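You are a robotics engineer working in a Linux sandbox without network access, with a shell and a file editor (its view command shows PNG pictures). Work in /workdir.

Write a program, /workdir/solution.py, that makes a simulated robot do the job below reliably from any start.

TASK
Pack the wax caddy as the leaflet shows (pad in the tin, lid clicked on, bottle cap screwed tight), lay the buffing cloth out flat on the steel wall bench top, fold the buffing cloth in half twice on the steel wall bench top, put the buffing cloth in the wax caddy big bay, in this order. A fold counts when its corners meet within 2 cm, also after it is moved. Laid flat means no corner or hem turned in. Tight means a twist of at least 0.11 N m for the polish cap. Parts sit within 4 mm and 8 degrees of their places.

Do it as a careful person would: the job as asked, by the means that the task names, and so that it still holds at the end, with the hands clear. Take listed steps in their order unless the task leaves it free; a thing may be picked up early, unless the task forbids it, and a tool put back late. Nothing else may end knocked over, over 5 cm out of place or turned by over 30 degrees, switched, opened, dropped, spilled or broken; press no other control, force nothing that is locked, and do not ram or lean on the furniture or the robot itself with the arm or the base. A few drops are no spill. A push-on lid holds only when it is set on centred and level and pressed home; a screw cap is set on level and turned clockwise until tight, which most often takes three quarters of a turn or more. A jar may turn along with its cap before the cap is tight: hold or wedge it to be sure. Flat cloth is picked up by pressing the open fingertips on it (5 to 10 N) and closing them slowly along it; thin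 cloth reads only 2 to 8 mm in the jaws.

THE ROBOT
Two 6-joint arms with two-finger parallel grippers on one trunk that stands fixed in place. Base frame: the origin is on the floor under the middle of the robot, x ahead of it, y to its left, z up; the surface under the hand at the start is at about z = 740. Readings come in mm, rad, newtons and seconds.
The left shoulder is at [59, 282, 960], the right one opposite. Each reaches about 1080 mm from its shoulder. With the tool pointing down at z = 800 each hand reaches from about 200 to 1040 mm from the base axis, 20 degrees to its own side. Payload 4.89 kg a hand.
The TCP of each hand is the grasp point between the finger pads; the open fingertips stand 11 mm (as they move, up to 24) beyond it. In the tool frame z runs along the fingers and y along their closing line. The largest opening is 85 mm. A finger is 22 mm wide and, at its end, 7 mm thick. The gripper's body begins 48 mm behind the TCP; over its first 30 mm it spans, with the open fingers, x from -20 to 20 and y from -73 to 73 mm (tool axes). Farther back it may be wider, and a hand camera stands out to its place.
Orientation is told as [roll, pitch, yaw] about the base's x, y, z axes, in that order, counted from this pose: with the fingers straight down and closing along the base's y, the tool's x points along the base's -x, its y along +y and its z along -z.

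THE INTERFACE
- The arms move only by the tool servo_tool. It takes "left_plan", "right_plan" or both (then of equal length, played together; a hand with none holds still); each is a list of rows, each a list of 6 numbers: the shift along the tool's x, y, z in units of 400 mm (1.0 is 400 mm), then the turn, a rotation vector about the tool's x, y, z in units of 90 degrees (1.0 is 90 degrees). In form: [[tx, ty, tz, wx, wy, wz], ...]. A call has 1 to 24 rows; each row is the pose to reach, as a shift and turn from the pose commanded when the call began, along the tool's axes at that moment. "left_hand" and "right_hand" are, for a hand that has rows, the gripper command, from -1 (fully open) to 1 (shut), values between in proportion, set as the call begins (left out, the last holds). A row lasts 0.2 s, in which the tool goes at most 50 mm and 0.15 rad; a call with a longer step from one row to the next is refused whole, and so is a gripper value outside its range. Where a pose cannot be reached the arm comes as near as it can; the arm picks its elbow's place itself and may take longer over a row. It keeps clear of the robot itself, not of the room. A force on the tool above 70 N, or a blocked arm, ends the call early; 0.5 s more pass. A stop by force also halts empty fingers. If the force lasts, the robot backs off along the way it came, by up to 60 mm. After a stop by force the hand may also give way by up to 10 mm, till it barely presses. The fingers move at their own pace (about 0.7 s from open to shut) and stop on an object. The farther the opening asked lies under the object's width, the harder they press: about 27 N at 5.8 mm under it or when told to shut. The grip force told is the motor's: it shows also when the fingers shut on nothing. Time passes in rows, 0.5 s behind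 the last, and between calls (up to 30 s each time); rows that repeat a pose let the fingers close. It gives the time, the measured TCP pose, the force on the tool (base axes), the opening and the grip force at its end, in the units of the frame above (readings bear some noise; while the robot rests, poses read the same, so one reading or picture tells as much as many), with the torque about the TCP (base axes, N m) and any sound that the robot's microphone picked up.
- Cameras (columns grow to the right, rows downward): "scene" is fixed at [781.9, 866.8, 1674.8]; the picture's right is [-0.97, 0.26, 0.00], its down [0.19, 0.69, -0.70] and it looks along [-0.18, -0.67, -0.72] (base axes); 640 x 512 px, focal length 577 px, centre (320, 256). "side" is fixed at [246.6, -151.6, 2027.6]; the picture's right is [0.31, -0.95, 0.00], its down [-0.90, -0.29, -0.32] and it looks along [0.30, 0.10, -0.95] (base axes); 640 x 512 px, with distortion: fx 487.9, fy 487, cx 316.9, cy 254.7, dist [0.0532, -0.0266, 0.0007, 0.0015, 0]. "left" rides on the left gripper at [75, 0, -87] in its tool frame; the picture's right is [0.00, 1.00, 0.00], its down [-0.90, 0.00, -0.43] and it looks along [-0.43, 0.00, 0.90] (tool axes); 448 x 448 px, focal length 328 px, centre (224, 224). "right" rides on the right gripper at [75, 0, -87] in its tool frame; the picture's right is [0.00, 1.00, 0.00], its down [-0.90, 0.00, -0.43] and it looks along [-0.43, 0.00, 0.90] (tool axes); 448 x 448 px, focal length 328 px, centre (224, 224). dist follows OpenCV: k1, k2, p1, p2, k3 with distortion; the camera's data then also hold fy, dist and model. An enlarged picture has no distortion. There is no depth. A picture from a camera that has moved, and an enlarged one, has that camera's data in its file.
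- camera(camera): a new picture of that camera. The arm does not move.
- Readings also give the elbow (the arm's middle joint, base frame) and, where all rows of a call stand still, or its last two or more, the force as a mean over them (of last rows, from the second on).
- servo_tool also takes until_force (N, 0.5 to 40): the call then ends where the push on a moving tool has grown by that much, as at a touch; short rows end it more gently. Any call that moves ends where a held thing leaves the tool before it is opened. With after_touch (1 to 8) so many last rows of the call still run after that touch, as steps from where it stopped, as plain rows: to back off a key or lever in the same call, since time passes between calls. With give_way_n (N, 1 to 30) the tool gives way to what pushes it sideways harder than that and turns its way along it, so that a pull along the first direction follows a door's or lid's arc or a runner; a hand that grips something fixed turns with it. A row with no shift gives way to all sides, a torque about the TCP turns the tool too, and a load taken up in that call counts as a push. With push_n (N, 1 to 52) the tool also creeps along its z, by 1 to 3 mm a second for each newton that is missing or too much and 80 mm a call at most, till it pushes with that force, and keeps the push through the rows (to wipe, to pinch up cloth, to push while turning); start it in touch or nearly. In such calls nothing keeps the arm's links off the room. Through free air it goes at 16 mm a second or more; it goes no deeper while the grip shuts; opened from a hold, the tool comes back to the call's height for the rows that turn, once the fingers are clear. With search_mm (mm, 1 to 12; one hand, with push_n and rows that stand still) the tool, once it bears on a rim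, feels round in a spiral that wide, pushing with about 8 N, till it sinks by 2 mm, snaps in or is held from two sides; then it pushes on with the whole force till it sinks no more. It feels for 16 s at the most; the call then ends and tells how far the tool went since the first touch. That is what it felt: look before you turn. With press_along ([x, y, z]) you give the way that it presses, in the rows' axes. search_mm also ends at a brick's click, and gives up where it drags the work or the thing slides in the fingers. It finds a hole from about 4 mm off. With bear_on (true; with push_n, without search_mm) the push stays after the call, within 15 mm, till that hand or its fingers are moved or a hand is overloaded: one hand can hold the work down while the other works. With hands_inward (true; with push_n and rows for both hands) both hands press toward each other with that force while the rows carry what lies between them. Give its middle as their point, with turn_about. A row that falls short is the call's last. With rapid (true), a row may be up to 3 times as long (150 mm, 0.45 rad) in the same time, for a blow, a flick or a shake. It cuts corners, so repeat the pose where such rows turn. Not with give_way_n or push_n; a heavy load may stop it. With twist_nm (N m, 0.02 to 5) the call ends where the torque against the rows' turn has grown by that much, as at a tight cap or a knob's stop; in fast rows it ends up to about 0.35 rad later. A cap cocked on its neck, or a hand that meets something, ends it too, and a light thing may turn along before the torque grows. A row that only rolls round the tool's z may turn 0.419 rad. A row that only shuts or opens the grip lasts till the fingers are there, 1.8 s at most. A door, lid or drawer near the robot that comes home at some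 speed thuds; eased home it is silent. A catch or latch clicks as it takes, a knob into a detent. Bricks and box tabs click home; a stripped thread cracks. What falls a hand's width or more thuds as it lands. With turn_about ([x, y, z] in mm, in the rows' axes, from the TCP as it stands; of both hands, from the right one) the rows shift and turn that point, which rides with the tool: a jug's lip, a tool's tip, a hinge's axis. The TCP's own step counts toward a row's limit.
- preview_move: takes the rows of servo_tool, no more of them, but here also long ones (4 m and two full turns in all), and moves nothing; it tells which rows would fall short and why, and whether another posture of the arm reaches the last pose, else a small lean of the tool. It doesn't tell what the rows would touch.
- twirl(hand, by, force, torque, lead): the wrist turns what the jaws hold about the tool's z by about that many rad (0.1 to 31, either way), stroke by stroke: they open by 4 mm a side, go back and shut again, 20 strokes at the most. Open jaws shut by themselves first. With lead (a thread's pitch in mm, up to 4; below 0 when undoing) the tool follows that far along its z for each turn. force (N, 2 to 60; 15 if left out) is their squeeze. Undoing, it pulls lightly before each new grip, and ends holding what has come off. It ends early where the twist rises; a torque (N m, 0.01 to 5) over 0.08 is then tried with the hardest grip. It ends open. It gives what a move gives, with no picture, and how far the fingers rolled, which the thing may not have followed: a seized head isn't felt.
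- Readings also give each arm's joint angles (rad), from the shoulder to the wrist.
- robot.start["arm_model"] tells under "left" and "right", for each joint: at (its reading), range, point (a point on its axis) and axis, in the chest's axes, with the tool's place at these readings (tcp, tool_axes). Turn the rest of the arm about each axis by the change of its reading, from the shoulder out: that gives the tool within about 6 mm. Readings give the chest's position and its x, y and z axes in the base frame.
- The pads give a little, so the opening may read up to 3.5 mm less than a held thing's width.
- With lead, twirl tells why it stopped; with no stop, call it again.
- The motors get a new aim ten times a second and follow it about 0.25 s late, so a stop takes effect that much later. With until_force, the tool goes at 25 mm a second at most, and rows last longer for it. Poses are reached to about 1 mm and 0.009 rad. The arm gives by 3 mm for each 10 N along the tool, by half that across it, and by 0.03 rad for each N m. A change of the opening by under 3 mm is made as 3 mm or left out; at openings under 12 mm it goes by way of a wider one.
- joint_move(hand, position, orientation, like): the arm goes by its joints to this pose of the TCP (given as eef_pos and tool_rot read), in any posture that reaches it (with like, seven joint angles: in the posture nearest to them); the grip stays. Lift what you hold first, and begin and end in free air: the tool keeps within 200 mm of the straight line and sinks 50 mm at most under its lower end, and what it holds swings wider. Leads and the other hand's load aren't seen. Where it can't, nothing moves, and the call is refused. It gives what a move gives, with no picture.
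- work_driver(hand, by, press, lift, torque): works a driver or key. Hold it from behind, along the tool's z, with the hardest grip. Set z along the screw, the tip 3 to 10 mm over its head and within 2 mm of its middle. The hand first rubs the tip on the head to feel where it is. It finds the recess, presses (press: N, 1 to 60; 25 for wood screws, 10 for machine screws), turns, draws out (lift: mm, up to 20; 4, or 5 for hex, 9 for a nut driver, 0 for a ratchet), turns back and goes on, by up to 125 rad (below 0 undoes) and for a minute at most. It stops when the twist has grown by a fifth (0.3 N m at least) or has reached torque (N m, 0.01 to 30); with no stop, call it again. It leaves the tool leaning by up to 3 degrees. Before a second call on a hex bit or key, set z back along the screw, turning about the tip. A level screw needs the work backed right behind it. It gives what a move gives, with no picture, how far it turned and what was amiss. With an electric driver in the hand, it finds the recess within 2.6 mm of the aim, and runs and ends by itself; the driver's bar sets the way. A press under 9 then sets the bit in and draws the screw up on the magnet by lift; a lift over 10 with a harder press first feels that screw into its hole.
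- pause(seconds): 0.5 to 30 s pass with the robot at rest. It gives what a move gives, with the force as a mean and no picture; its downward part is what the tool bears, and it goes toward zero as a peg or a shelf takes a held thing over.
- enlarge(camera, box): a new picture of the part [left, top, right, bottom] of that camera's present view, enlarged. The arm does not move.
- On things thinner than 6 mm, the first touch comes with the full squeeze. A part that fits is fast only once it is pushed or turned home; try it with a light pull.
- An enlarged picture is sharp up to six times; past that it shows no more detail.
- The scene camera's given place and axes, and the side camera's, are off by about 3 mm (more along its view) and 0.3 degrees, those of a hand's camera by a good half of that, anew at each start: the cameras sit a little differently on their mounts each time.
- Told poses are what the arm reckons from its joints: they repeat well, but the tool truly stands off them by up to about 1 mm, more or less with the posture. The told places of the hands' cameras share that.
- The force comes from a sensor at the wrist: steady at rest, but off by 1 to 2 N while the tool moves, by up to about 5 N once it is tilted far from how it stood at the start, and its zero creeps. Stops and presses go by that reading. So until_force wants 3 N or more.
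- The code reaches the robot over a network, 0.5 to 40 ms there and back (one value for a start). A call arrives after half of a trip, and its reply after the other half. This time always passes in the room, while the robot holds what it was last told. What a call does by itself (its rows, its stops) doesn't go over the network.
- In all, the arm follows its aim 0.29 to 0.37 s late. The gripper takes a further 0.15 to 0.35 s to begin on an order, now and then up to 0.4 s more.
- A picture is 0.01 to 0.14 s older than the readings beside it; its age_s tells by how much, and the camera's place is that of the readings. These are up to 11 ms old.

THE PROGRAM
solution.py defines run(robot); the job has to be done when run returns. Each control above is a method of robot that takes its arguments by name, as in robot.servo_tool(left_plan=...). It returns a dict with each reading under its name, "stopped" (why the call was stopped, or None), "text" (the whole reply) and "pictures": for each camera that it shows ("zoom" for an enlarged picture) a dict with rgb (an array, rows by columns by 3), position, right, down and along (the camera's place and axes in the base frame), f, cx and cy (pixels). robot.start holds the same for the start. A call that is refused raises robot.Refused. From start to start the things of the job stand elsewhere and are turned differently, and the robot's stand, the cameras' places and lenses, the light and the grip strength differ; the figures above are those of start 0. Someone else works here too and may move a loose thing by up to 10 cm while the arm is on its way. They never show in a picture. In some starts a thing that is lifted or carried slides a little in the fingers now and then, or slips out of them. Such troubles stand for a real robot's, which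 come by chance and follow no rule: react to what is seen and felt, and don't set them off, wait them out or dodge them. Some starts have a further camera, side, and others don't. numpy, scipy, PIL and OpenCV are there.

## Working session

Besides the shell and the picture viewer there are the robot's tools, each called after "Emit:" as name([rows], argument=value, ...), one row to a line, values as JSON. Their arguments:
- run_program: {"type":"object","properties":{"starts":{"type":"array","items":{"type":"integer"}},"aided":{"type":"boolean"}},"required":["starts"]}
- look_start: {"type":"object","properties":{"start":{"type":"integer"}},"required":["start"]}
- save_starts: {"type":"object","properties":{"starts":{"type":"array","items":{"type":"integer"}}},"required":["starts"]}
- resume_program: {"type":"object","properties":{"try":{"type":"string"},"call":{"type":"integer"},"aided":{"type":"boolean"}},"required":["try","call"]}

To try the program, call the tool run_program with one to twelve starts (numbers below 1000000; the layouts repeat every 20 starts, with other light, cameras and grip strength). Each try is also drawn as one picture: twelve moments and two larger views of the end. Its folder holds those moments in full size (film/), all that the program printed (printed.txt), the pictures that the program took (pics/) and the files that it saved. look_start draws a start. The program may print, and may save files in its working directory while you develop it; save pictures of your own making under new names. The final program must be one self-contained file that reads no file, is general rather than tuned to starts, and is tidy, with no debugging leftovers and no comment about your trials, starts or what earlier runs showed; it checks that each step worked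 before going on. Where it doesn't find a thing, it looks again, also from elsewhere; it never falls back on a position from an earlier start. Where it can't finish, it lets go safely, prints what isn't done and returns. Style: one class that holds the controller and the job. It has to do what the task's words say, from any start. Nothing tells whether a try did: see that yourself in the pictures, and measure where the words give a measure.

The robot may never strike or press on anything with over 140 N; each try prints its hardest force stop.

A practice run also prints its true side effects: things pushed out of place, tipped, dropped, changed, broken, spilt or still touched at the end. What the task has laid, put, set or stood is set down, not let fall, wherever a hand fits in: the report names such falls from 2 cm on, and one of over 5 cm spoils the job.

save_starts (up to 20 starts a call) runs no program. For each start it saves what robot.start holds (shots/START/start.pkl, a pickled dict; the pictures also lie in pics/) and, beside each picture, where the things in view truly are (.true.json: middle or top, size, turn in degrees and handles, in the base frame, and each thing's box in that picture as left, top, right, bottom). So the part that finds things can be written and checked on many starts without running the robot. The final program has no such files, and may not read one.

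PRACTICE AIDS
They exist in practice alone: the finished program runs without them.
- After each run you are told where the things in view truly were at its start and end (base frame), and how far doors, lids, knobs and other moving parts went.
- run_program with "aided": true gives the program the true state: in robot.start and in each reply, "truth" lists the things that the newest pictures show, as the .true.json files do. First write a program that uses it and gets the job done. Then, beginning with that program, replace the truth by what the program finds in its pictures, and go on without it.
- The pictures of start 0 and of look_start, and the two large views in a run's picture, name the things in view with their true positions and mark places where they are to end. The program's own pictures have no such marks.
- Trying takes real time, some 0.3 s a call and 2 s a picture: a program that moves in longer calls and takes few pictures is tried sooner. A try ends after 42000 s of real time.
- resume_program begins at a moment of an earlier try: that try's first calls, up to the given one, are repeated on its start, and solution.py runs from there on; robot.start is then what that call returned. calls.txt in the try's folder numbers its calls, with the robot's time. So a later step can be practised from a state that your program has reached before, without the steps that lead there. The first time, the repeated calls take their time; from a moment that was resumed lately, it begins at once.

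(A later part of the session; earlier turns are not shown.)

```bash
cd /workdir && cat src/50_outline.py src/60_cloth.py
```

```text
    # ----------------------------------------------------------- seeing the cloth

    def trace(self, views, middle, half):
        """The cloth's outline, anticlockwise in steps of 1 mm, and its height, from the shift between views."""
        points = self.grid(middle - half, middle + half, 1.0)
        tints = np.array([self.tint(cv2.GaussianBlur(self.sample(pic, points, TABLE + 1), (0, 0), 0.8), "purple")
                          for pic in views])
        merged = self.mean_seen(tints)
        cells = self.outline(merged > 0.5).astype(float)
        if len(cells) < 200:
            raise Unfinished("the cloth was lost from view")
        if cv2.contourArea(cells.astype(np.float32), True) < 0:
            cells = cells[::-1]
        cells = ndimage.gaussian_filter1d(cells, 1.2, axis=0, mode="wrap")
        run = np.cumsum(np.linalg.norm(cells - np.roll(cells, 1, 0), axis=1))
        cells = np.stack([np.interp(np.arange(run[-1]), run, column, period=run[-1]) for column in cells.T], -1)
        outward = self.turned(np.roll(cells, -3, 0) - np.roll(cells, 3, 0), -QUARTER)
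        outward /= np.linalg.norm(outward, axis=1, keepdims=True) + 1e-6
        cells += 0.5 * outward
        shifts, slants = [], []
        for pic, tint in zip(views, tints):
            mask = np.zeros(merged.shape, np.uint8)
            cv2.fillPoly(mask, [self.outline(np.where(np.isnan(tint), merged, tint) > 0.5)[:, ::-1].copy()], 1)
            depth = cv2.distanceTransform(mask, cv2.DIST_L2, 5) - cv2.distanceTransform(1 - mask, cv2.DIST_L2, 5)
            shifts.append(ndimage.map_coordinates(cv2.GaussianBlur(depth, (0, 0), 1), cells.T, order=1))
            slants.append(((points[0, 0] + cells - pic["position"][:2]) * outward).sum(1) / (pic["position"][2] - TABLE))
        slants = np.array(slants) - np.mean(slants, 0)
        heights = (np.array(shifts) * slants).sum(0) / ((slants ** 2).sum(0) + 1e-6)
        return points[0, 0] + cells, heights - np.clip(np.percentile(heights, 15), -3, 2)

    def corners(self, heights):
        """The points of the outline; doubt is small where it is square, sharp and low, as a free corner is."""
        border, count = self.cloth, len(self.cloth)
        ahead, behind = np.roll(border, -14, 0) - border, border - np.roll(border, 14, 0)
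        bend = self.wrap(self.bearing(ahead.T) - self.bearing(behind.T))
        found = []
        for index in np.nonzero((bend == ndimage.maximum_filter1d(bend, 41, mode="wrap")) & (bend > 0.5))[0]:
            legs = [border[(index + side * np.arange(5, 26)) % count] for side in (1, -1)]
            ways = [self.unit(leg[11:].mean(0) - leg[:10].mean(0)) for leg in legs]
            crooked = max(np.std(leg @ self.turned(way, QUARTER)) for leg, way in zip(legs, ways))
            angle = self.wrap(self.bearing(ways[1]) - self.bearing(ways[0]) - QUARTER)
            inward = self.turned(ways[0], (angle + QUARTER) / 2)
            doubt = abs(angle) / 0.35 + crooked / 1.5 + self.bulk(heights, index)
            found.append(Corner(border[index] - 1.5 * inward, ways, inward, index, doubt))
        return found

    @staticmethod
    def bulk(heights, index):
        """A measure of how high the outline stands round one of its points."""
        near, far = (np.clip(heights.take(index + np.arange(-span, span + 1), mode="wrap"), 0, 20).mean()
                     for span in (12, 40))
        return near / 3 + far / 8

    def share(self):
        """How much of the cloth's area its outline holds."""
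        return cv2.contourArea(self.cloth.astype(np.float32)) / CLOTH ** 2

    def squared(self):
        """The outline turned square to the base, and the indices of its four outermost points."""
        angle = self.wrap(np.radians(cv2.minAreaRect(self.cloth.astype(np.float32))[2]), QUARTER)
        square = self.turned(self.cloth, -angle)
        return square, (square @ DIAGONALS.T).argmax(0)

    def tips(self, heights):
        """The place, the width and the height of the outline's four tips; a corner that is turned in is wide."""
        square, _ = self.squared()
        for way in DIAGONALS:
            depth = (square @ way).max() - square @ way
            yield Tip(self.cloth[depth < 5].mean(0), np.ptp(square[depth < 10] @ self.turned(way, QUARTER)) > 34,
                      heights[depth < 5].mean())

    def lies_flat(self, tips):
        """Tells whether the outline is the whole square, with four sharp corners and no dent in a hem."""
        square, indices = self.squared()
        ends = square[indices].astype(np.float32)
        dent = max(cv2.pointPolygonTest(ends, tuple(xy), True) for xy in square[::4])
        side = np.linalg.norm(ends - np.roll(ends, 1, 0), axis=1).min()
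        if self.share() > 0.9: self.log("flat? side %.0f dent %.0f" % (side, dent), ["%.1f%s" % (t.height, "B" * int(t.blunt)) for t in tips])  # dev
        return not any(tip.blunt for tip in tips) and self.share() > 0.965 and side > CLOTH - 17 and dent < 9

    def spot_cloth(self, hand, around, half):
        """Looks down on where the cloth should be, or searches the bench; gives the picture and its middle."""
        for _ in range(4):
            self.fly({hand: self.detour(hand, self.vantage(hand, around, 520), 900),
                      OTHER[hand]: self.detour(OTHER[hand], self.at(PARKED[OTHER[hand]], 1040, 0.0), 900)}, {hand: 85})
            pic = self.picture(hand, [*around, TABLE], half)
            found = self.find_heap([pic])
            if not found:
                self.survey([])
            middle = (self.cloth.min(0) + self.cloth.max(0)) / 2
            if found and np.abs(self.cloth - around).max() < half - 15:
                return pic, middle
            around, half = middle, 310
        raise Unfinished("the cloth could not be seen as a whole")

    def view_cloth(self, around):
        """Traces the cloth from above and from four sides; gives the heights along its outline."""
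        pic, middle = self.spot_cloth("left", around, 310)
        views = [pic]
        for offset in ((-190, 0), (0, -190), (190, 0), (0, 190)):
            self.fly({"left": [self.vantage("left", middle, 410, offset)]})
            views.append(self.picture("left", [*middle, TABLE], 250))
        self.cloth, heights = self.trace(views, middle, 270)
        return heights

    def gauge(self, hand, around, half):
        """Measures the flat or folded cloth: the middles of its left, near, right and far side, and its size.

        The two views are half a turn apart, so that the camera's own error cancels."""
        middles, sizes = [], []
        for yaw in (QUARTER, -QUARTER):
            self.fly({hand: self.detour(hand, self.eye(around, 200 + 1.5 * half, yaw=yaw), 900),
                      OTHER[hand]: self.detour(OTHER[hand], self.at(PARKED[OTHER[hand]], 1040, 0.0), 900)}, {hand: 85})
            self.note(self.robot.pause(seconds=0.5))
            pic = self.picture(hand, [*around, TABLE], half)
            if not self.find_heap([pic]):
                return None, np.zeros(2)
            self.cloth = self.trace([pic], around, half)[0]
            square, tips = self.squared()
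            halves = (square[tips] + square[np.roll(tips, -1)]) / 2
            middles.append(self.cloth[np.linalg.norm(square - halves[:, None], axis=2).argmin(1)])
            sizes.append(np.ptp(square, axis=0))
        self.gauged(middles, sizes)  # dev
        return np.mean(middles, 0), np.mean(sizes, 0)

    def outermost(self, pic, around, way):
        """The corner of the lying cloth that is near around and points this way, or None."""
        points = self.grid(around - 35, around + 35, 0.7)
        purple = cv2.blur(np.nan_to_num(self.tint(self.sample(pic, points, TABLE + 2), "purple")), (3, 3)) > 0.5
        if purple.mean() < 0.02:
            return None
        corner = points[purple][(points[purple] @ way).argmax()]
        return corner if np.abs(corner - around).max() < 32 else None

    # --------------------------------------------------------- handling the cloth

    def leaning(self, xy, z, yaw, forward=(0, 0), lean=0.0):
        """The pose with the shut fingertips at xy and z and the hand leaning forward over them."""
        turn = Rotation.from_rotvec([-lean * forward[1], lean * forward[0], 0]) * Rotation.from_euler("z", yaw)
        roll, pitch, about = turn.as_euler("xyz")
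        return np.array([*([*xy, z] + turn.apply([0, 0, self.tip(0)])), roll, pitch, yaw + self.wrap(about - yaw)])

    def abreast(self, way, width, **options):
        """Moves both hands, so far apart, through steps of (middle, z, turn of their line, yaws to it, lean)."""
        return self.follow(
            {hand: [self.leaning(middle + self.turned([0, SIDE[hand] * width / 2], turn), z, turn + yaws[index], *lean)
                    for middle, z, turn, yaws, *lean in way] for index, hand in enumerate(HANDS)}, **options)

    @staticmethod
    def elbow_room(turn):
        """How near the hands may come to each other when their line is turned so far from the y axis."""
        return 132 + 70 * np.sin(turn) ** 2

    def awkward(self, hand, xy, yaw):
        """By how much (mm) a hand on the bench there would overreach or crowd what stands near."""
        gap = np.maximum(*self.gaps(self.leaning(xy, TABLE, yaw), 40, self.obstacles("cloth"))).min()
        return (3 * max(0, self.stretch(hand, xy) - REACH - 40) + max(0, 230 - xy[0]) + 3 * max(0, 5 - gap)
                + 200 * max(0, abs(yaw - self.heading(hand, xy)) - 2.8))

    def touch(self, spots, opening, push):
        """Presses the open fingertips on the cloth at {hand: (xy, yaw)}; False if a hand does not get there."""
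        grips = dict.fromkeys(spots, opening)
        hover = {hand: self.at(xy, 830, yaw) for hand, (xy, yaw) in spots.items()}
        self.fly({hand: self.detour(hand, pose, 900) for hand, pose in hover.items()}, grips)
        if any(np.linalg.norm((self.pose(hand) - pose)[:3]) > 8 for hand, pose in hover.items()):
            self.say("blocked")  # dev
            return False
        self.follow({hand: [self.at(xy, TABLE + 4 + self.tip(opening), yaw)] for hand, (xy, yaw) in spots.items()},
                    step=25)
        self.stand(grips, rows=3, push_n=push)
        return True

    def lift_off(self, hands):
        self.follow({hand: [self.raised(hand, 830)] for hand in hands}, step=25)

    def holds_cloth(self, *hands):
        return all(1.3 < self.opening(hand) < 20 for hand in hands)

    def pinch(self, spots, trials, slack=None, thickest=20, opening=PINCH):
        """Pinches the cloth up at the spots, the hands first pushing it together by slack, and tries the hold by
        lifting it to these heights; False, with the hands clear, if one of them has nothing or too much."""
        self.log("spots", {h: (xy.round(), round(float(np.degrees(y)))) for h, (xy, y) in spots.items()})  # dev
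        if not self.touch(spots, opening, 7):
            return False
        if slack is not None:
            self.follow({hand: [self.pose(hand) - [*(SIDE[hand] * slack / 2), 0, 0, 0, 0]] for hand in HANDS},
                        step=6, push_n=7)
        self.stand(dict.fromkeys(spots, 0), rows=2, push_n=7)
        self.say("shut", spots)  # dev
        pressing = {hand: self.pose(hand) for hand in spots}
        for height in trials:
            self.follow({hand: [pose + [0, 0, height, 0, 0, 0]] for hand, pose in pressing.items()}, step=20, hold=2)
            self.say("trial", spots)  # dev
            if not self.holds_cloth(*spots) or max(map(self.opening, spots)) > thickest:
                self.follow({hand: [pose + [0, 0, 3, 0, 0, 0]] for hand, pose in pressing.items()}, step=20)
                self.unpinch(spots, opening)
                return False
        return True

    def unpinch(self, hands, opening=PINCH):
        """Opens the pressing fingertips, which smooths out what they gathered, and lifts them off."""
        self.stand(dict.fromkeys(hands, opening + 6), rows=3, push_n=5)
        self.lift_off(hands)

    # ---------------------------------------------------------------- laying flat

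    def trail(self, hand, body):
        """Hangs the cloth from one hand and lays it down by drawing it over the bench; body: where it lay."""
        start = self.pose(hand)

        def plan(forward):
            yaw = start[5] + self.wrap(self.bearing(-forward) - self.bearing(body))
            ends = self.work - 260 * forward, self.work + 230 * forward
            return 20 * abs(yaw - start[5]) + sum(self.awkward(hand, xy, yaw) for xy in ends), yaw, forward, *ends
        _, yaw, forward, first, last = min(map(plan, DIAGONALS), key=lambda option: option[0])
        self.move(hand, self.raised(hand, 860), *self.detour(hand, self.at(first, 1174, yaw), 1174), step=40, hold=3)
        self.move(hand, *(self.leaning(first + run * forward, TABLE + z, yaw)
                          for run, z in ((140, 375), (268, 300), (365, 195), (420, 120))), step=148, rapid=True)
        self.move(hand, self.leaning(last, TABLE + 35, yaw), self.leaning(last - 20 * forward, TABLE + 3, yaw), step=20)
        self.say("trailed %s" % forward, [hand])  # dev
        self.unpinch([hand])

    def hoist(self, corner, inset, thickest):
        """Shakes the cloth out by one corner; False if that is not caught."""
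        holds = [(corner.xy + self.turned([inset, 12 * sense], self.bearing(leg)), self.bearing(leg) + half)
                 for sense, leg in zip((1, -1), corner.legs) for half in (QUARTER, -QUARTER)]
        hand, xy, yaw = min(((hand, xy, self.wrap(yaw)) for hand in HANDS for xy, yaw in holds),
                            key=lambda hold: self.stretch(*hold[:2]) + 10 * self.awkward(*hold) + 10 * abs(hold[2]))
        self.park(OTHER[hand])
        if not self.pinch({hand: (xy, yaw)}, (25, 60), thickest=thickest):
            return False
        self.trail(hand, corner.inward)
        return True

    def holds_along(self, corners, heights, sense, inset):
        """The holds from which the other hand is reached anticlockwise (sense 1) or clockwise (-1)."""
        holds = []
        for corner in corners:
            onward = corner.legs[sense < 0]
            holds.append(Hold(corner.xy + self.turned([inset, 12 * sense], self.bearing(onward)), onward, corner.doubt, True))
        for index in range(0, len(self.cloth), 12):
            behind, ahead = self.cloth.take([index - 20 * sense, index + 20 * sense], 0, mode="wrap")
            onward = self.unit(ahead - behind)
            doubt = 3 + self.bulk(heights, index) + (40 - np.linalg.norm(ahead - behind)) / 2
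            holds.append(Hold((ahead + behind) / 2 + self.turned(12 * onward, sense * QUARTER), onward, doubt, False))
        border = self.cloth.astype(np.float32)
        return [hold._replace(doubt=hold.doubt + sum(
            max(0, 4 - cv2.pointPolygonTest(border, tuple(hold.xy + finger * hold.onward), True)) / 3 for finger in (-21, 21)))
            for hold in holds]

    @staticmethod
    def repeats(xy, tried):
        """What speaks against a spot near those that were tried in vain."""
        return 1.5 * sum(np.linalg.norm(xy - other) < 30 for other in tried)

    def pairing(self, left, right, tried):
        """How poor two holds are as the ends of one hem, and the hands' spots there."""
        across = left.xy - right.xy
        turn, width = self.wrap(self.bearing(across) - QUARTER), np.linalg.norm(across)
        whole = left.at_corner and right.at_corner
        sure = max(left.doubt, right.doubt) < 2.5
        cost = (3 * max(0, abs(turn) - 1.3) + max(0, self.elbow_room(turn) + 22 - width) / 4
                + 3.5 * (width > CLOTH - 45) + (0 if whole else abs(width - 225) / 70))
        spots = {}
        for hand, hold in zip(HANDS, (left, right)):
            twist = self.wrap(self.bearing(hold.onward) + SIDE[hand] * QUARTER - turn)
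            spots[hand] = hold.xy, turn + twist
            cost += hold.doubt + (0.8 if sure else 2.2) * abs(twist) + self.repeats(hold.xy, tried)
        return cost, spots

    def best_hem(self, corners, heights, inset, tried):
        """The cost and the spots of the best hold for two hands, and the side (x) on which the cloth lies of them."""
        holds = {sense: self.holds_along(corners, heights, sense, inset) for sense in (1, -1)}
        pairs = [(*self.pairing(left, right, tried), side) for side in (1, -1)
                 for left in holds[side] for right in holds[-side] if left.at_corner or right.at_corner]
        pairs = [(cost + sum(self.awkward(hand, *spot) for hand, spot in spots.items()) / 8, spots, side)
                 for cost, spots, side in sorted(pairs, key=lambda pair: pair[0])[:200]]
        return min(pairs, key=lambda pair: pair[0] + 1.2 * (pair[2] > 0))

    def take_hem(self, spots, thickest):
        """Pinches the cloth at both spots, lifts it and draws it taut; gives the width, or None if it is lost."""
        across = spots["left"][0] - spots["right"][0]
        turn = self.wrap(self.bearing(across) - QUARTER)
        slack = min(PINCH, np.linalg.norm(across) - self.elbow_room(turn))
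        if not self.pinch(spots, (25, 70), slack * self.unit(across) if slack > 5 else None, thickest):
            return None
        left, right = (self.pose(hand) for hand in HANDS)
        middle, twists = (left + right)[:2] / 2, np.array([left[5], right[5]]) - turn
        way = [(middle + (self.work - middle) * done, z, turn * (1 - done), twists * (1 - done))
               for done, z in ((0, 1036), (0.33, 1066), (0.67, 1066), (1, 1066))]
        self.abreast(way, max(self.elbow_room(turn), 0.95 * np.linalg.norm((left - right)[:2])), step=40)
        self.say("lifted")  # dev
        if self.holds_cloth(*HANDS) and self.pose("left")[2] > 1050:
            self.abreast(way[-1:], 380, step=5, until_force=3)
            width = np.linalg.norm((self.pose("left") - self.pose("right"))[:2]) - 8
            self.say("taut %.0f" % (width + 8))  # dev
            if self.holds_cloth(*HANDS):
                return width
        hand = "left" if self.holds_cloth("left") else "right"
        self.stand({OTHER[hand]: 40})
        self.park(OTHER[hand])
        self.trail(hand, self.work - self.pose(hand)[:2])
        return None

    def spread(self, width, side, over_edge):
        """Lays the hanging cloth down so that it trails behind the held hem on this side (x).

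        A brisk pull makes the lower hem land trailing; drawn up over the bench's edge, it is unrolled from below."""
        def way(*steps):
            return [(self.work + (side * x, 0), TABLE + z, 0, (0, 0)) for x, z in steps]
        if over_edge:
            edge = self.work[0] - self.caddy["bay"][0] + EDGE
            steps = (-70, 300), (50, 295), (50, 160), (-30, 175), (-130, 220), (-200, 200), (-330, 45)
            self.abreast(way(*((edge + x, z) for x, z in steps)), width, step=30)
        else:
            tall = 0.78 if width > 260 else 1
            self.abreast(way((195, 312 * tall)), width, step=35, hold=3)
            steps = (53, 280), (-67, 195), (-132, 115), (-162, 70)
            self.abreast(way(*((x, z * tall) for x, z in steps)), width, step=148, rapid=True)
        self.say("drawn")  # dev
        self.abreast(way((-200, 26)), width, step=20)
        self.abreast(way((-192, 1)), width - 16, step=10)
        self.stand(dict.fromkeys(HANDS, 40), rows=3, push_n=5)
        self.follow({hand: [self.pose(hand) + [0, SIDE[hand] * 28, 0, 0, 0, 0]] for hand in HANDS}, step=6, push_n=5)
        self.lift_off(HANDS)

    def haul(self, side):
        """Draws the cloth along by its two corners on this side (x), which pulls out its wrinkles."""
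        ways = {hand: np.array([side, SIDE[hand]]) for hand in HANDS}
        spots = {hand: (self.cloth[(self.cloth @ way).argmax()] - 20 * way, 0.0) for hand, way in ways.items()}
        room = min(80, min(185 - side * (xy[0] - self.work[0]) for xy, _ in spots.values()))
        apart = np.clip((CLOTH - 36 - np.linalg.norm(spots["left"][0] - spots["right"][0])) / 2, 3, 15)
        if room > 20 and self.touch(spots, 10, 5):
            self.follow({hand: [self.pose(hand) + [side * room, apart * SIDE[hand], 0, 0, 0, 0]] for hand in HANDS},
                        step=12, push_n=5)
            self.lift_off(HANDS)

    def iron(self, corner):
        """Strokes a raised corner flat from within, while the other hand holds the cloth down."""
        middle = self.cloth.mean(0)
        outward = self.unit(corner - middle)
        hand, yaw = "left" if outward[1] > 0 else "right", self.wrap(self.bearing(outward) - QUARTER, np.pi)
        if self.touch({hand: (corner - 50 * outward, yaw), OTHER[hand]: (middle - 70 * outward, 0.0)}, 10, 4):
            self.stand({OTHER[hand]: 10}, rows=3, push_n=14, bear_on=True)
            self.move(hand, self.at(corner - 4 * outward, self.pose(hand)[2], yaw), step=5, push_n=4)
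            self.stand({hand: 10}, rows=8, push_n=15)
            self.say("ironed")  # dev
            self.lift_off(HANDS)

    def flatten(self):
        """Works the cloth by its free corners till it is seen to lie flat."""
        around, tried, hauls, ironed, stubborn = self.cloth.mean(0), [], [], 0, False
        while self.rounds < ROUNDS:
            self.rounds += 1
            heights = self.view_cloth(around)
            corners, tips, around = self.corners(heights), list(self.tips(heights)), self.cloth.mean(0)
            self.viewed(corners)  # dev
            ear = max(tips, key=lambda tip: tip.height + 2.5 * tip.blunt)
            self.lies_flat(tips) if self.share() > 0.95 and ear.height + 2.5 * ear.blunt > self.EAR and ironed < 2 else 0  # dev
            if self.share() > 0.95 and ear.height + 2.5 * ear.blunt > self.EAR and ironed < 2:
                self.log("IRON", ear.xy)  # dev
                self.iron(ear.xy)
                ironed += 1
            elif self.lies_flat(tips):
                return
            elif self.share() > 0.72 and (len(hauls) == 2 or hauls and not any(tip.blunt for tip in tips)):
                self.log("HAUL")  # dev
                self.haul(hauls.pop())
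            elif corners:
                inset, thickest = (30, 35, 26)[len(tried) // 2 % 3], TWO_PLIES[1] if len(tried) < 6 else 20
                cost, spots, side = self.best_hem(corners, heights, inset, tried)
                self.log("pair %.1f" % cost, side)  # dev
                hauls, ironed = [], 0
                if cost > 13:
                    corner = min(corners, key=lambda corner: corner.doubt + self.repeats(corner.xy, tried))
                    self.log("HOIST", corner.xy, round(corner.doubt, 1))  # dev
                    tried += [corner.xy] * 2
                    if self.hoist(corner, inset, thickest):
                        around, tried = self.work, []
                    continue
                self.log("SPREAD")  # dev
                tried += [xy for xy, _ in spots.values()]
                width = self.take_hem(spots, thickest)
                if width:
                    whole = 180 < width < 235
                    self.log("EDGE" if whole and side < 0 and stubborn else "FLING")  # dev
                    self.spread(width, side, whole and side < 0 and stubborn)
                    around, tried, hauls = self.work, [], [-side, side] if whole else []
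                    stubborn = stubborn or whole
        raise Unfinished("the cloth could not be laid flat")
```

```bash
cd /workdir && cat src/70_fold.py src/90_main.py src/dev.py exps/full.py exps/cloth.py mk.sh
```

```text
    # -------------------------------------------------------- folding and stowing

    def fold_across(self, middles):
        """Lifts the cloth at both ends of the crease till its halves hang, and lays them down toward the caddy."""
        near, far = middles[[1, 3]]
        along = self.unit(far - near)
        turn, yaws = self.wrap(self.bearing(along) - QUARTER), (QUARTER, QUARTER)
        ends = far - 12 * along, near + 12 * along
        if not self.pinch({hand: (xy, turn + QUARTER) for hand, xy in zip(HANDS, ends)}, [20]):
            return False
        width = np.linalg.norm(ends[0] - ends[1]) + 1
        last = np.array([min(680, self.leaflet[:, 0].min() - 45) - CLOTH / 2, self.work[1] - 56])
        while self.span("left", self.leaning(last + (width / 2, 0), TABLE + 14, 0.0, (0, -1), STEEP)) > 785:
            last[1] += 3

        def way(*steps):
            return [(last + (0, back), TABLE + z, -QUARTER, yaws, (0, -1), lean * STEEP) for back, z, lean in steps]
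        if not self.BRISK: self.abreast([(np.mean(ends, 0), TABLE + 155, turn, yaws), *way((280, 155, 0), (255, 122, 0), (190, 114, 0.2), (110, 59, 0.7), (25, 25, 1), (0, 14, 1))], width, step=25); self.say("fold1 laid"); return True  # dev
        self.abreast([(np.mean(ends, 0), TABLE + 155, turn, yaws), *way((290, 148, 0))], width, step=25, hold=3)
        self.abreast(way((155, 115, 0.15), (100, 70, 0.45)), width, step=148, turn=0.4, rapid=True)
        self.abreast(way((60, 42, 0.85), (25, 25, 1), (0, 14, 1)), width, step=20)
        self.say("fold1 laid")  # dev
        return True

    def withdraw(self, opening, shifts):
        """Opens the hands, draws them off the cloth by {hand: shift} and raises them."""
        self.stand(dict.fromkeys(shifts, opening))
        self.follow({hand: [self.pose(hand) + [*shift, 0, 0, 0] + [0, 0, up, 0, 0, 0] for up in (0, 80)]
                     for hand, shift in shifts.items()}, step=12)

    def view_strip(self, heel):
        """The near and the far open corner of the once folded cloth, or None if its layers do not cover."""
        middle = heel + (CLOTH / 2, CLOTH / 4)
        self.fly({"left": [self.raised("left", 930), self.eye(middle, 400, (0, 90))]}, {"left": 85})
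        self.note(self.robot.pause(seconds=0.5))
        pic = self.picture("left", [*middle, TABLE], 200)
        far, near, hinge = (self.outermost(pic, middle + np.sign(way) * (CLOTH / 2, CLOTH / 4), way)
                            for way in DIAGONALS[[0, 1, 3]])
        self.log("STRIP heel", heel, "near", near, "far", far, "hinge", hinge); self.report()  # dev
        if any(xy is None for xy in (far, near, hinge)):
            return None
        return (near, far) if np.hypot(*(far - near)) < CLOTH + 12 and np.hypot(*(far - hinge)) < CLOTH / 2 + 8 else None

    def catch_hem(self, heel, corner, entry):
        """While the right hand lifts the strip by its heel, the left one slips a finger under the near hem, entry
        from the crease, runs along that hem to the open corner and shuts on both layers."""
        def left(x, y, z, opening):
            ahead, up = self.turned([self.tip(0) - self.tip(opening), opening / 2], STEEP - QUARTER)
            return self.leaning(heel + (x + ahead, y), TABLE + z + up, -QUARTER, (-1, 0), STEEP)

        def right(x, y, z):
            return self.leaning(heel + (x, y), TABLE + z, 0.0, (0, -1), STEEP)
        x, y = corner - heel
        self.fly({"left": [self.at(heel + (0, 150), 900, -QUARTER)]}, {"left": 76})
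        for *place, opening, lifted, step in (
                (-20, 85, 60, 76, (20, 26, 42), 20), (-14, entry, 8, 76, (20, 26, 42), 20),
                (22, entry, 8, 76, (20, 26, 42), 10), (22, 48, 9, 44, (20, 26, 42), 6), (20, 64, 9, 12, (18, 24, 34), 6),
                (20 + x / 2, 94, 7.4, 12, (16, 21, 26), 10), (21 + x, y - 21, 7.4, 12, (15, 19, 22), 10)):
            self.follow({"left": [left(*place, opening)], "right": [right(*lifted)]}, step=step, turn=0.11,
                        grips={"left": opening})
            self.short({"left": left(*place, opening), "right": right(*lifted)})  # dev
            if place[1] == entry or self.PEEK and place[1] < 70: self.peek("at%d_%d" % tuple(place[:2]))  # dev
        self.stand({"left": 0})
        self.peek("caught")  # dev
        return self.holds_cloth(*HANDS) and self.opening("left") > TWO_PLIES[0]

    def swing(self, far, turn, width, *way):
        """Moves the held hem along the strip through steps of (x, z, lean, twist): the place of the left fingertips
        from the far corner, their lean, and the twist of the right hand, which holds the hem nearer to its edge."""
        ahead, aside = self.turned(np.eye(2), turn)
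        paths = {hand: [] for hand in HANDS}
        for x, z, lean, twist in way:
            xy = far + x * ahead - INSET * aside
            paths["left"].append(self.leaning(xy, TABLE + z, turn - QUARTER, ahead, lean))
            paths["right"].append(self.leaning(xy - self.LEAD * np.cos(twist) * ahead - width * aside,
                                               TABLE + z + self.LEAD * np.sin(twist), turn - twist, -aside, STEEP))
        self.follow(paths, step=20, turn=0.11)
        self.short({hand: path[-1] for hand, path in paths.items()})  # dev

    def fold_over(self, far):
        """Draws the strip back from the leaflet and lays the held hem over onto the far one, which the left camera
        keeps in sight; gives the middle of the folded cloth."""
        y = self.fingertips("left")[1]
        width = y - self.fingertips("right")[1]
        far = np.array([min(far[0] - 40, self.leaflet[:, 0].min() - 150), y + INSET])
        near = far - (CLOTH - 10, 0)
        self.swing(far, 0.0, width, (-270, 20, -0.35, 0.3), (-222, 83, -0.5, 0.87))
        for step in self.ARC:
            self.note(self.robot.pause(seconds=0.5))
            seen = self.outermost(self.picture("left", [*far, TABLE], 70), far, DIAGONALS[0])
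            self.log("FAR expected", far, "seen", seen, "tips", self.fingertips("left")); self.report()  # dev
            far = far if seen is None else seen - 2
            self.swing(far, self.bearing(far - near), width, step)
        self.peek("laid")  # dev
        self.withdraw(15, {"left": (26, 0, 10), "right": (0, -22, 16)})
        return far - CLOTH / 4

    def fold_twice(self):
        """Folds the flat cloth; gives the middles of its sides, or None if a fold does not measure right."""
        for _ in range(4):
            middles, size = self.gauge("left", self.cloth.mean(0), 210)
            if size.min() < CLOTH - 20:
                return None
            if self.fold_across(middles):
                break
        else:
            return None
        heel, back_off = self.fingertips("right")[:2] - (12, 18), (0, -17, 14)
        held = self.holds_cloth(*HANDS)
        self.withdraw(24, {"left": back_off})
        for entry in (30, 20):
            corners = self.view_strip(heel) if held else None
            if corners is None:
                break
            if self.catch_hem(heel, corners[0], entry):
                middles, size = self.gauge("right", self.fold_over(corners[1]), 140)
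                return middles if np.abs(size - CLOTH / 2 - 2).max() < self.LEEWAY else None
            self.withdraw(24, {"left": (-30, 0, 15)})
            held = self.holds_cloth("right")
        self.withdraw(24, {"right": back_off})
        return None

    def stow(self, middles, heel):
        """Takes the folded cloth by the corner where all its layers join, the one nearest to heel, and draws it
        cornerwise over the caddy's rim into the bay; gives where that corner then is."""
        centre = middles.mean(0)
        heel = min(middles + np.roll(middles, 1, 0) - centre, key=lambda xy: np.linalg.norm(xy - heel))
        ahead, forward = self.unit(heel - centre), DIAGONALS[3]
        depth, opening, twist = self.GRAB
        start, end = heel - depth * ahead, self.caddy["bay"] + (98 - depth) * forward
        if not self.pinch({"right": (start, self.bearing(-ahead) + twist)}, [15], opening=opening):
            return heel
        self.report()  # dev
        if self.BENCH: return self.bench_trial(start, ahead, depth, opening, twist)  # dev
        turns = [start, end - np.clip((end - start) @ forward, 0, 330) * forward, end]
        tail, way = centre, [self.leaning(start, TABLE + 20, self.bearing(-ahead) + twist)]
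        for first, second in zip(turns, turns[1:]):
            for xy in np.linspace(first, second, int(np.linalg.norm(second - first) / 20) + 2)[1:]:
                tail = xy + 70 * self.unit(tail - xy)
                z = np.interp(np.linalg.norm(xy - end), (0, 60, 260, 330), (760, 800, 800, 760))
                way.append(self.leaning(xy, z, self.bearing(tail - xy) + twist))
        self.move("right", *way, self.leaning(end, 750, way[-1][5]), step=25)
        self.say("in bay", ["right"]); self.report()  # dev
        heel = self.pose("right")[:2] + depth * forward
        self.unpinch(["right"], opening)
        return heel

    def fold_cloth(self):
        """Lays the cloth flat and folds it, anew if a fold goes wrong; gives the middles of its sides."""
        self.work = np.array([min(760, self.leaflet[:, 0].min() - 45) - 195, max(self.caddy["bay"][1] + 380, 10)])
        while True:
            self.flatten()
            middles = self.fold_twice()
            if middles is not None:
                return middles
            self.log("REFOLD")  # dev

    def stow_cloth(self, middles):
        heel = middles.mean(0) - 100
        for _ in range(3):
            heel = self.stow(middles, heel)
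            middles, size = self.gauge("right", self.spot_cloth("right", heel, 310)[1], 140)
            if middles is None or size.max() > 180:
                break
            if np.abs(self.cloth - self.caddy["bay"]).max() < 108:
                return
        raise Unfinished("the cloth does not lie folded in the bay")

    # ------------------------------------------------------------------- the job

    def let_down(self):
        """Lowers whatever a hand still holds till it bears, and opens the hand."""
        for hand in HANDS:
            if self.state[hand + "_grip_force"] > 2 and self.opening(hand) > 0.7:
                pose = self.pose(hand)
                self.move(hand, self.at(pose, TABLE + 28, pose[5]), step=5, until_force=4)
                self.stand({hand: min(85, self.opening(hand) + 12)})

    def do(self):
        steps = ["pack the caddy", "lay the cloth flat and fold it twice", "put the cloth in the bay"]
        try:
            self.pack_caddy()
            steps.pop(0)
            middles = self.fold_cloth()
            steps.pop(0)
            self.stow_cloth(middles)
            print("The job is done.")
        except (Unfinished, self.robot.Refused) as trouble:
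            print(f"Stopped, as {trouble}. Not done: {'; '.join(steps)}.")
            self.let_down()
        for hand in HANDS:
            self.park(hand)


def run(robot):
    WaxKitJob(robot).do()


import time, json
TRUE={'tin':'paste wax tin','pad':'applicator pad','lid':'wax tin lid','bottle':'polish bottle','cap':'polish cap','brush':'detail brush'}
class Dev(WaxKitJob):
    def __init__(s, robot):
        super().__init__(robot); s.T0=time.time(); s.f=open('log.txt','a'); s.T={}; s.n=0; s.tag='x'; s.note(robot.start)
        if 'left_eef_pos' not in s.state: s.note(robot.pause(seconds=.5))
    def note(s,r):
        for t in r.get('truth') or []: s.T[t['name']]=t
        r=super().note(r)
        if r.get('pictures'): s.fresh=s.state['t']
        if r.get('stopped') and not any(w in r['stopped'] for w in ('changed by as muc','left the tool')) or 'short' in (r.get('text') or ''):
            import inspect; s.log('  !STOP',[f.function for f in inspect.stack()[1:7] if f.function not in('play','follow','move')],(r.get('stopped') or '')[:160],[l[:160] for l in r['text'].split('\n') if 'short' in l or 'hardest' in l])
        return r
    def log(s,*a):
        np.set_printoptions(precision=1,suppress=True,linewidth=250)
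        print('[%4.0f %5.1f]'%(time.time()-s.T0,s.state['t']),*a,file=s.f,flush=True)
    def truth(s,name):
        for t in s.state.get('truth') or []:
            if t['name']==TRUE.get(name,name): return t
    def say(s,tag,hands=HANDS):
        st=s.state
        s.log(tag,*[f"| {h[0]} {st[h+'_eef_pos']} F{st[h+'_contact_force']} o{st[h+'_opening']} g{st[h+'_grip_force']}" for h in hands],(st['stopped'] or '')[:70],[l for l in st['text'].split('\n') if 'heard' in l] or '')
    def picture(s,hand,around=None,half=None):
        import inspect
        pic=super().picture(hand,around,half); s.n+=1
        fr=inspect.stack()[1]; 
        for fr in inspect.stack()[1:]:
            if not fr.function.startswith('<'): break
        name='p%03d_%s_%s'%(s.n,fr.function,str(fr.frame.f_locals.get('name','')).replace(' ',''))
        d={k:(v.tolist() if isinstance(v,np.ndarray) else v) for k,v in pic.items() if k not in('rgb','image')}
        d.update(truth=s.state.get('truth'),cloth=s.truth('buffing cloth'),known=s.T,hand=hand,pose=s.pose(hand).tolist(),opening=s.opening(hand),t=s.state['t'],around=None if around is None else [float(v) for v in around])
        cv2.imwrite(name+'.png',pic['rgb'][:,:,::-1]); json.dump(d,open(name+'.json','w')); return pic
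    def true_at(s,name):
        t=s.truth(name.replace('filled ','')); return t and (t['centre'],t['tilt'])
    def in_hand(s,hand,name): return ''
    def own(s):
        c=s.T.get('buffing cloth'); return None if c is None else np.array(c['own_corners'])
    def viewed(s,corners):
        if not s.truth('buffing cloth'): s.scene()
        c=s.T.get('buffing cloth')
        if c is None: s.log('VIEW %.3f'%s.share(),sorted(round(float(k.doubt),1) for k in corners)[:5]); return
        O=s.own(); f=lambda k:(lambda d:'%.1f%s'%(k.doubt,'T%d'%d.argmin() if d.min()<9 else ''))(np.linalg.norm(O[:,:2]-k.xy,axis=1))
        s.log('VIEW p%d %.3f'%(s.n-4,s.share()),c['lies_open'],c['top_z'],' '.join(f(k) for k in sorted(corners,key=lambda k:k.doubt)[:5]),O.astype(int).tolist())
    def gauged(s,middles,sizes):
        if not s.truth('buffing cloth'): s.scene()
        O=s.own()
        if O is None: s.log('GAUGE',np.mean(sizes,0)); return
        s.log('GAUGE p%d'%(s.n-1),'size',np.mean(sizes,0),'spread %.0f'%np.linalg.norm(O-O[:,None],axis=2).max(),O.astype(int).tolist(),'mid',np.mean(middles,0).round(1).tolist(),'diff',np.mean(middles[0]-middles[1],0))
    LEEWAY=14; fresh=-1
    def report(s):
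        if not s.truth('buffing cloth') or s.fresh!=s.state['t']: s.scene()
        if not s.truth('buffing cloth') and s.robot.start.get('truth') is not None: s.note(s.robot.camera(camera='right'))
        O=s.own()
        if O is not None and s.truth('buffing cloth'): s.log('   true',O.round(1).tolist(),s.T['buffing cloth']['top_z'])
    def short(s,poses):
        for h,p in poses.items():
            e=np.linalg.norm((s.pose(h)-p)[:3]); a=np.abs((s.pose(h)-p)[3:]).max()
            if e>3 or a>.05: s.log('  SHORT',h,round(e),round(a,2),p.round(1),s.state['stopped'])
    def peek(s,name):
        p=s.pose('left'); s.picture('left',p[:3]+s.axes(p)@[0,0,25],80); s.say(name); s.report()
    BRISK=True; EAR=7.5; PEEK=False; GRAB=(34,36,0); BENCH=False; LEAD=9; ARC=((-141,137,-0.1,QUARTER),(-76,108,.3,2.0),(-43,60,.5,2.35),(-24,13,.6,2.7))
    def bench_trial(s,start,ahead,depth,opening,twist):
        yaw=s.pose('right')[5]; s.move('right',s.leaning(start+35*ahead,795,yaw),s.leaning(start+50*ahead,795,yaw),s.leaning(start+70*ahead,760,yaw),s.leaning(start+70*ahead,746,yaw),step=25)
        s.say('in bay (bench)',['right']); s.report(); s.unpinch(['right'],opening); return start+(70+depth)*ahead
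    def bias(s,b): s.ARC=((-141+b,137+b,-0.1,QUARTER),(-76+1.5*b,108+.85*b,.3,2.0),(-43+1.8*b,60+.55*b,.5,2.35),(-24+2*b,15,.6,2.7))
    def scene(s):
        if s.robot.start.get('truth') is not None: s.note(s.robot.camera(camera='scene'))
    def sweep(s):
        s.survey([]); b=s.caddy['bay']; n={'left':0,'right':0}
        for i in range(10):
            s.scene(); todo=[s.T[TRUE[k]] for k in ['bottle','brush','tin','lid','pad','cap'] if TRUE[k] in s.T]
            todo=[t for t in todo if b[1]+100<t['centre'][1]<b[1]+790 and t['centre'][2]>735]
            if not todo: break
            t=todo[0]; p=t['centre']; d=t['size'][0]; z=max(747,740+t['size'][2]-25)+s.tip(d); h='left' if p[1]>20 else 'right'
            if t.get('tilt',0)>30: z=747+s.tip(d)
            if s.pose(OTHER[h])[2]<1000: s.park(OTHER[h])
            s.travel(h,s.at(p,880,0),min(85,d+26)); s.move(h,s.at(p,z,0)); s.stand({h:0}); j=n[h]; n[h]+=1
            q=b+([-310+70*(j%3),885-70*(j//3)] if h=='left' else [-320+70*(j%3),-190+70*(j//3)])
            s.fly({h:[s.at(p,890,0),s.at(q,890,0),s.at(q,z+40,0)]}); s.move(h,s.at(q,z+8,0),step=20); s.stand({h:min(85,d+20)}); s.fly({h:[s.at(q,900,0)]})
        s.loose={}; s.log('swept',[(k,s.T[TRUE[k]]['centre']) for k in TRUE if TRUE[k] in s.T],b)
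ROUNDS=13
def run(robot):
    import traceback,os,re
    k=int((re.findall(r'start(\d+)',os.getcwd()) or [0])[-1]); s=Dev(robot); s.EAR=(7.5,5.0)[k%2]; s.LEEWAY=30; b=(3,6)[k//2%2]; s.bias(b)
    G={'A':(34,36,0),'B':(34,36,-QUARTER),'F':(23,56,0),'G':(27,25,0)}; order=['BFA','FBG','ABF','GFB','BAF','FGB'][k%6]; s.log('VAR',s.EAR,b,order)
    try:
        try: s.pack_caddy(); s.log('PACKED')
        except Exception as e:
            s.log('FAILED PACK',repr(e),traceback.format_exc()[-600:]); s.stand({h:85 for h in HANDS}); s.follow({h:[s.raised(h,900)] for h in HANDS}); s.sweep()
        m=s.fold_cloth(); s.BENCH=True
        for v in order[:2]:
            s.log('GRAB',v); s.GRAB=G[v]; heel=s.stow(m,m.mean(0)-100); m,_=s.gauge('right',heel+72,140)
        s.BENCH=False; s.log('GRAB',order[2]); s.GRAB=G[order[2]]; s.stow_cloth(m); s.log('DONE')
    except Exception as e: s.log('FAILED',repr(e),traceback.format_exc()[-600:])
    for h in HANDS: s.park(h)
ROUNDS=14
def run(robot):
    import traceback,os,re
    k=int((re.findall(r'start(\d+)',os.getcwd()) or [0])[-1]); s=Dev(robot); s.EAR=(7.5,5.0)[k%2]; s.LEEWAY=30; s.log('VAR',s.EAR)
    try:
        s.sweep(); s.stow_cloth(s.fold_cloth()); s.log('DONE')
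    except Exception as e: s.log('FAILED',repr(e),traceback.format_exc()[-600:])
    for h in HANDS: s.park(h)
#!/bin/bash
cd /workdir
if [ -n "$1" ]; then cat src/[0-8]*.py src/dev.py $1 > solution.py; else cat src/[0-9]*.py | grep -v '# dev$' > solution.py; fi
python3 -m py_compile solution.py && date
```

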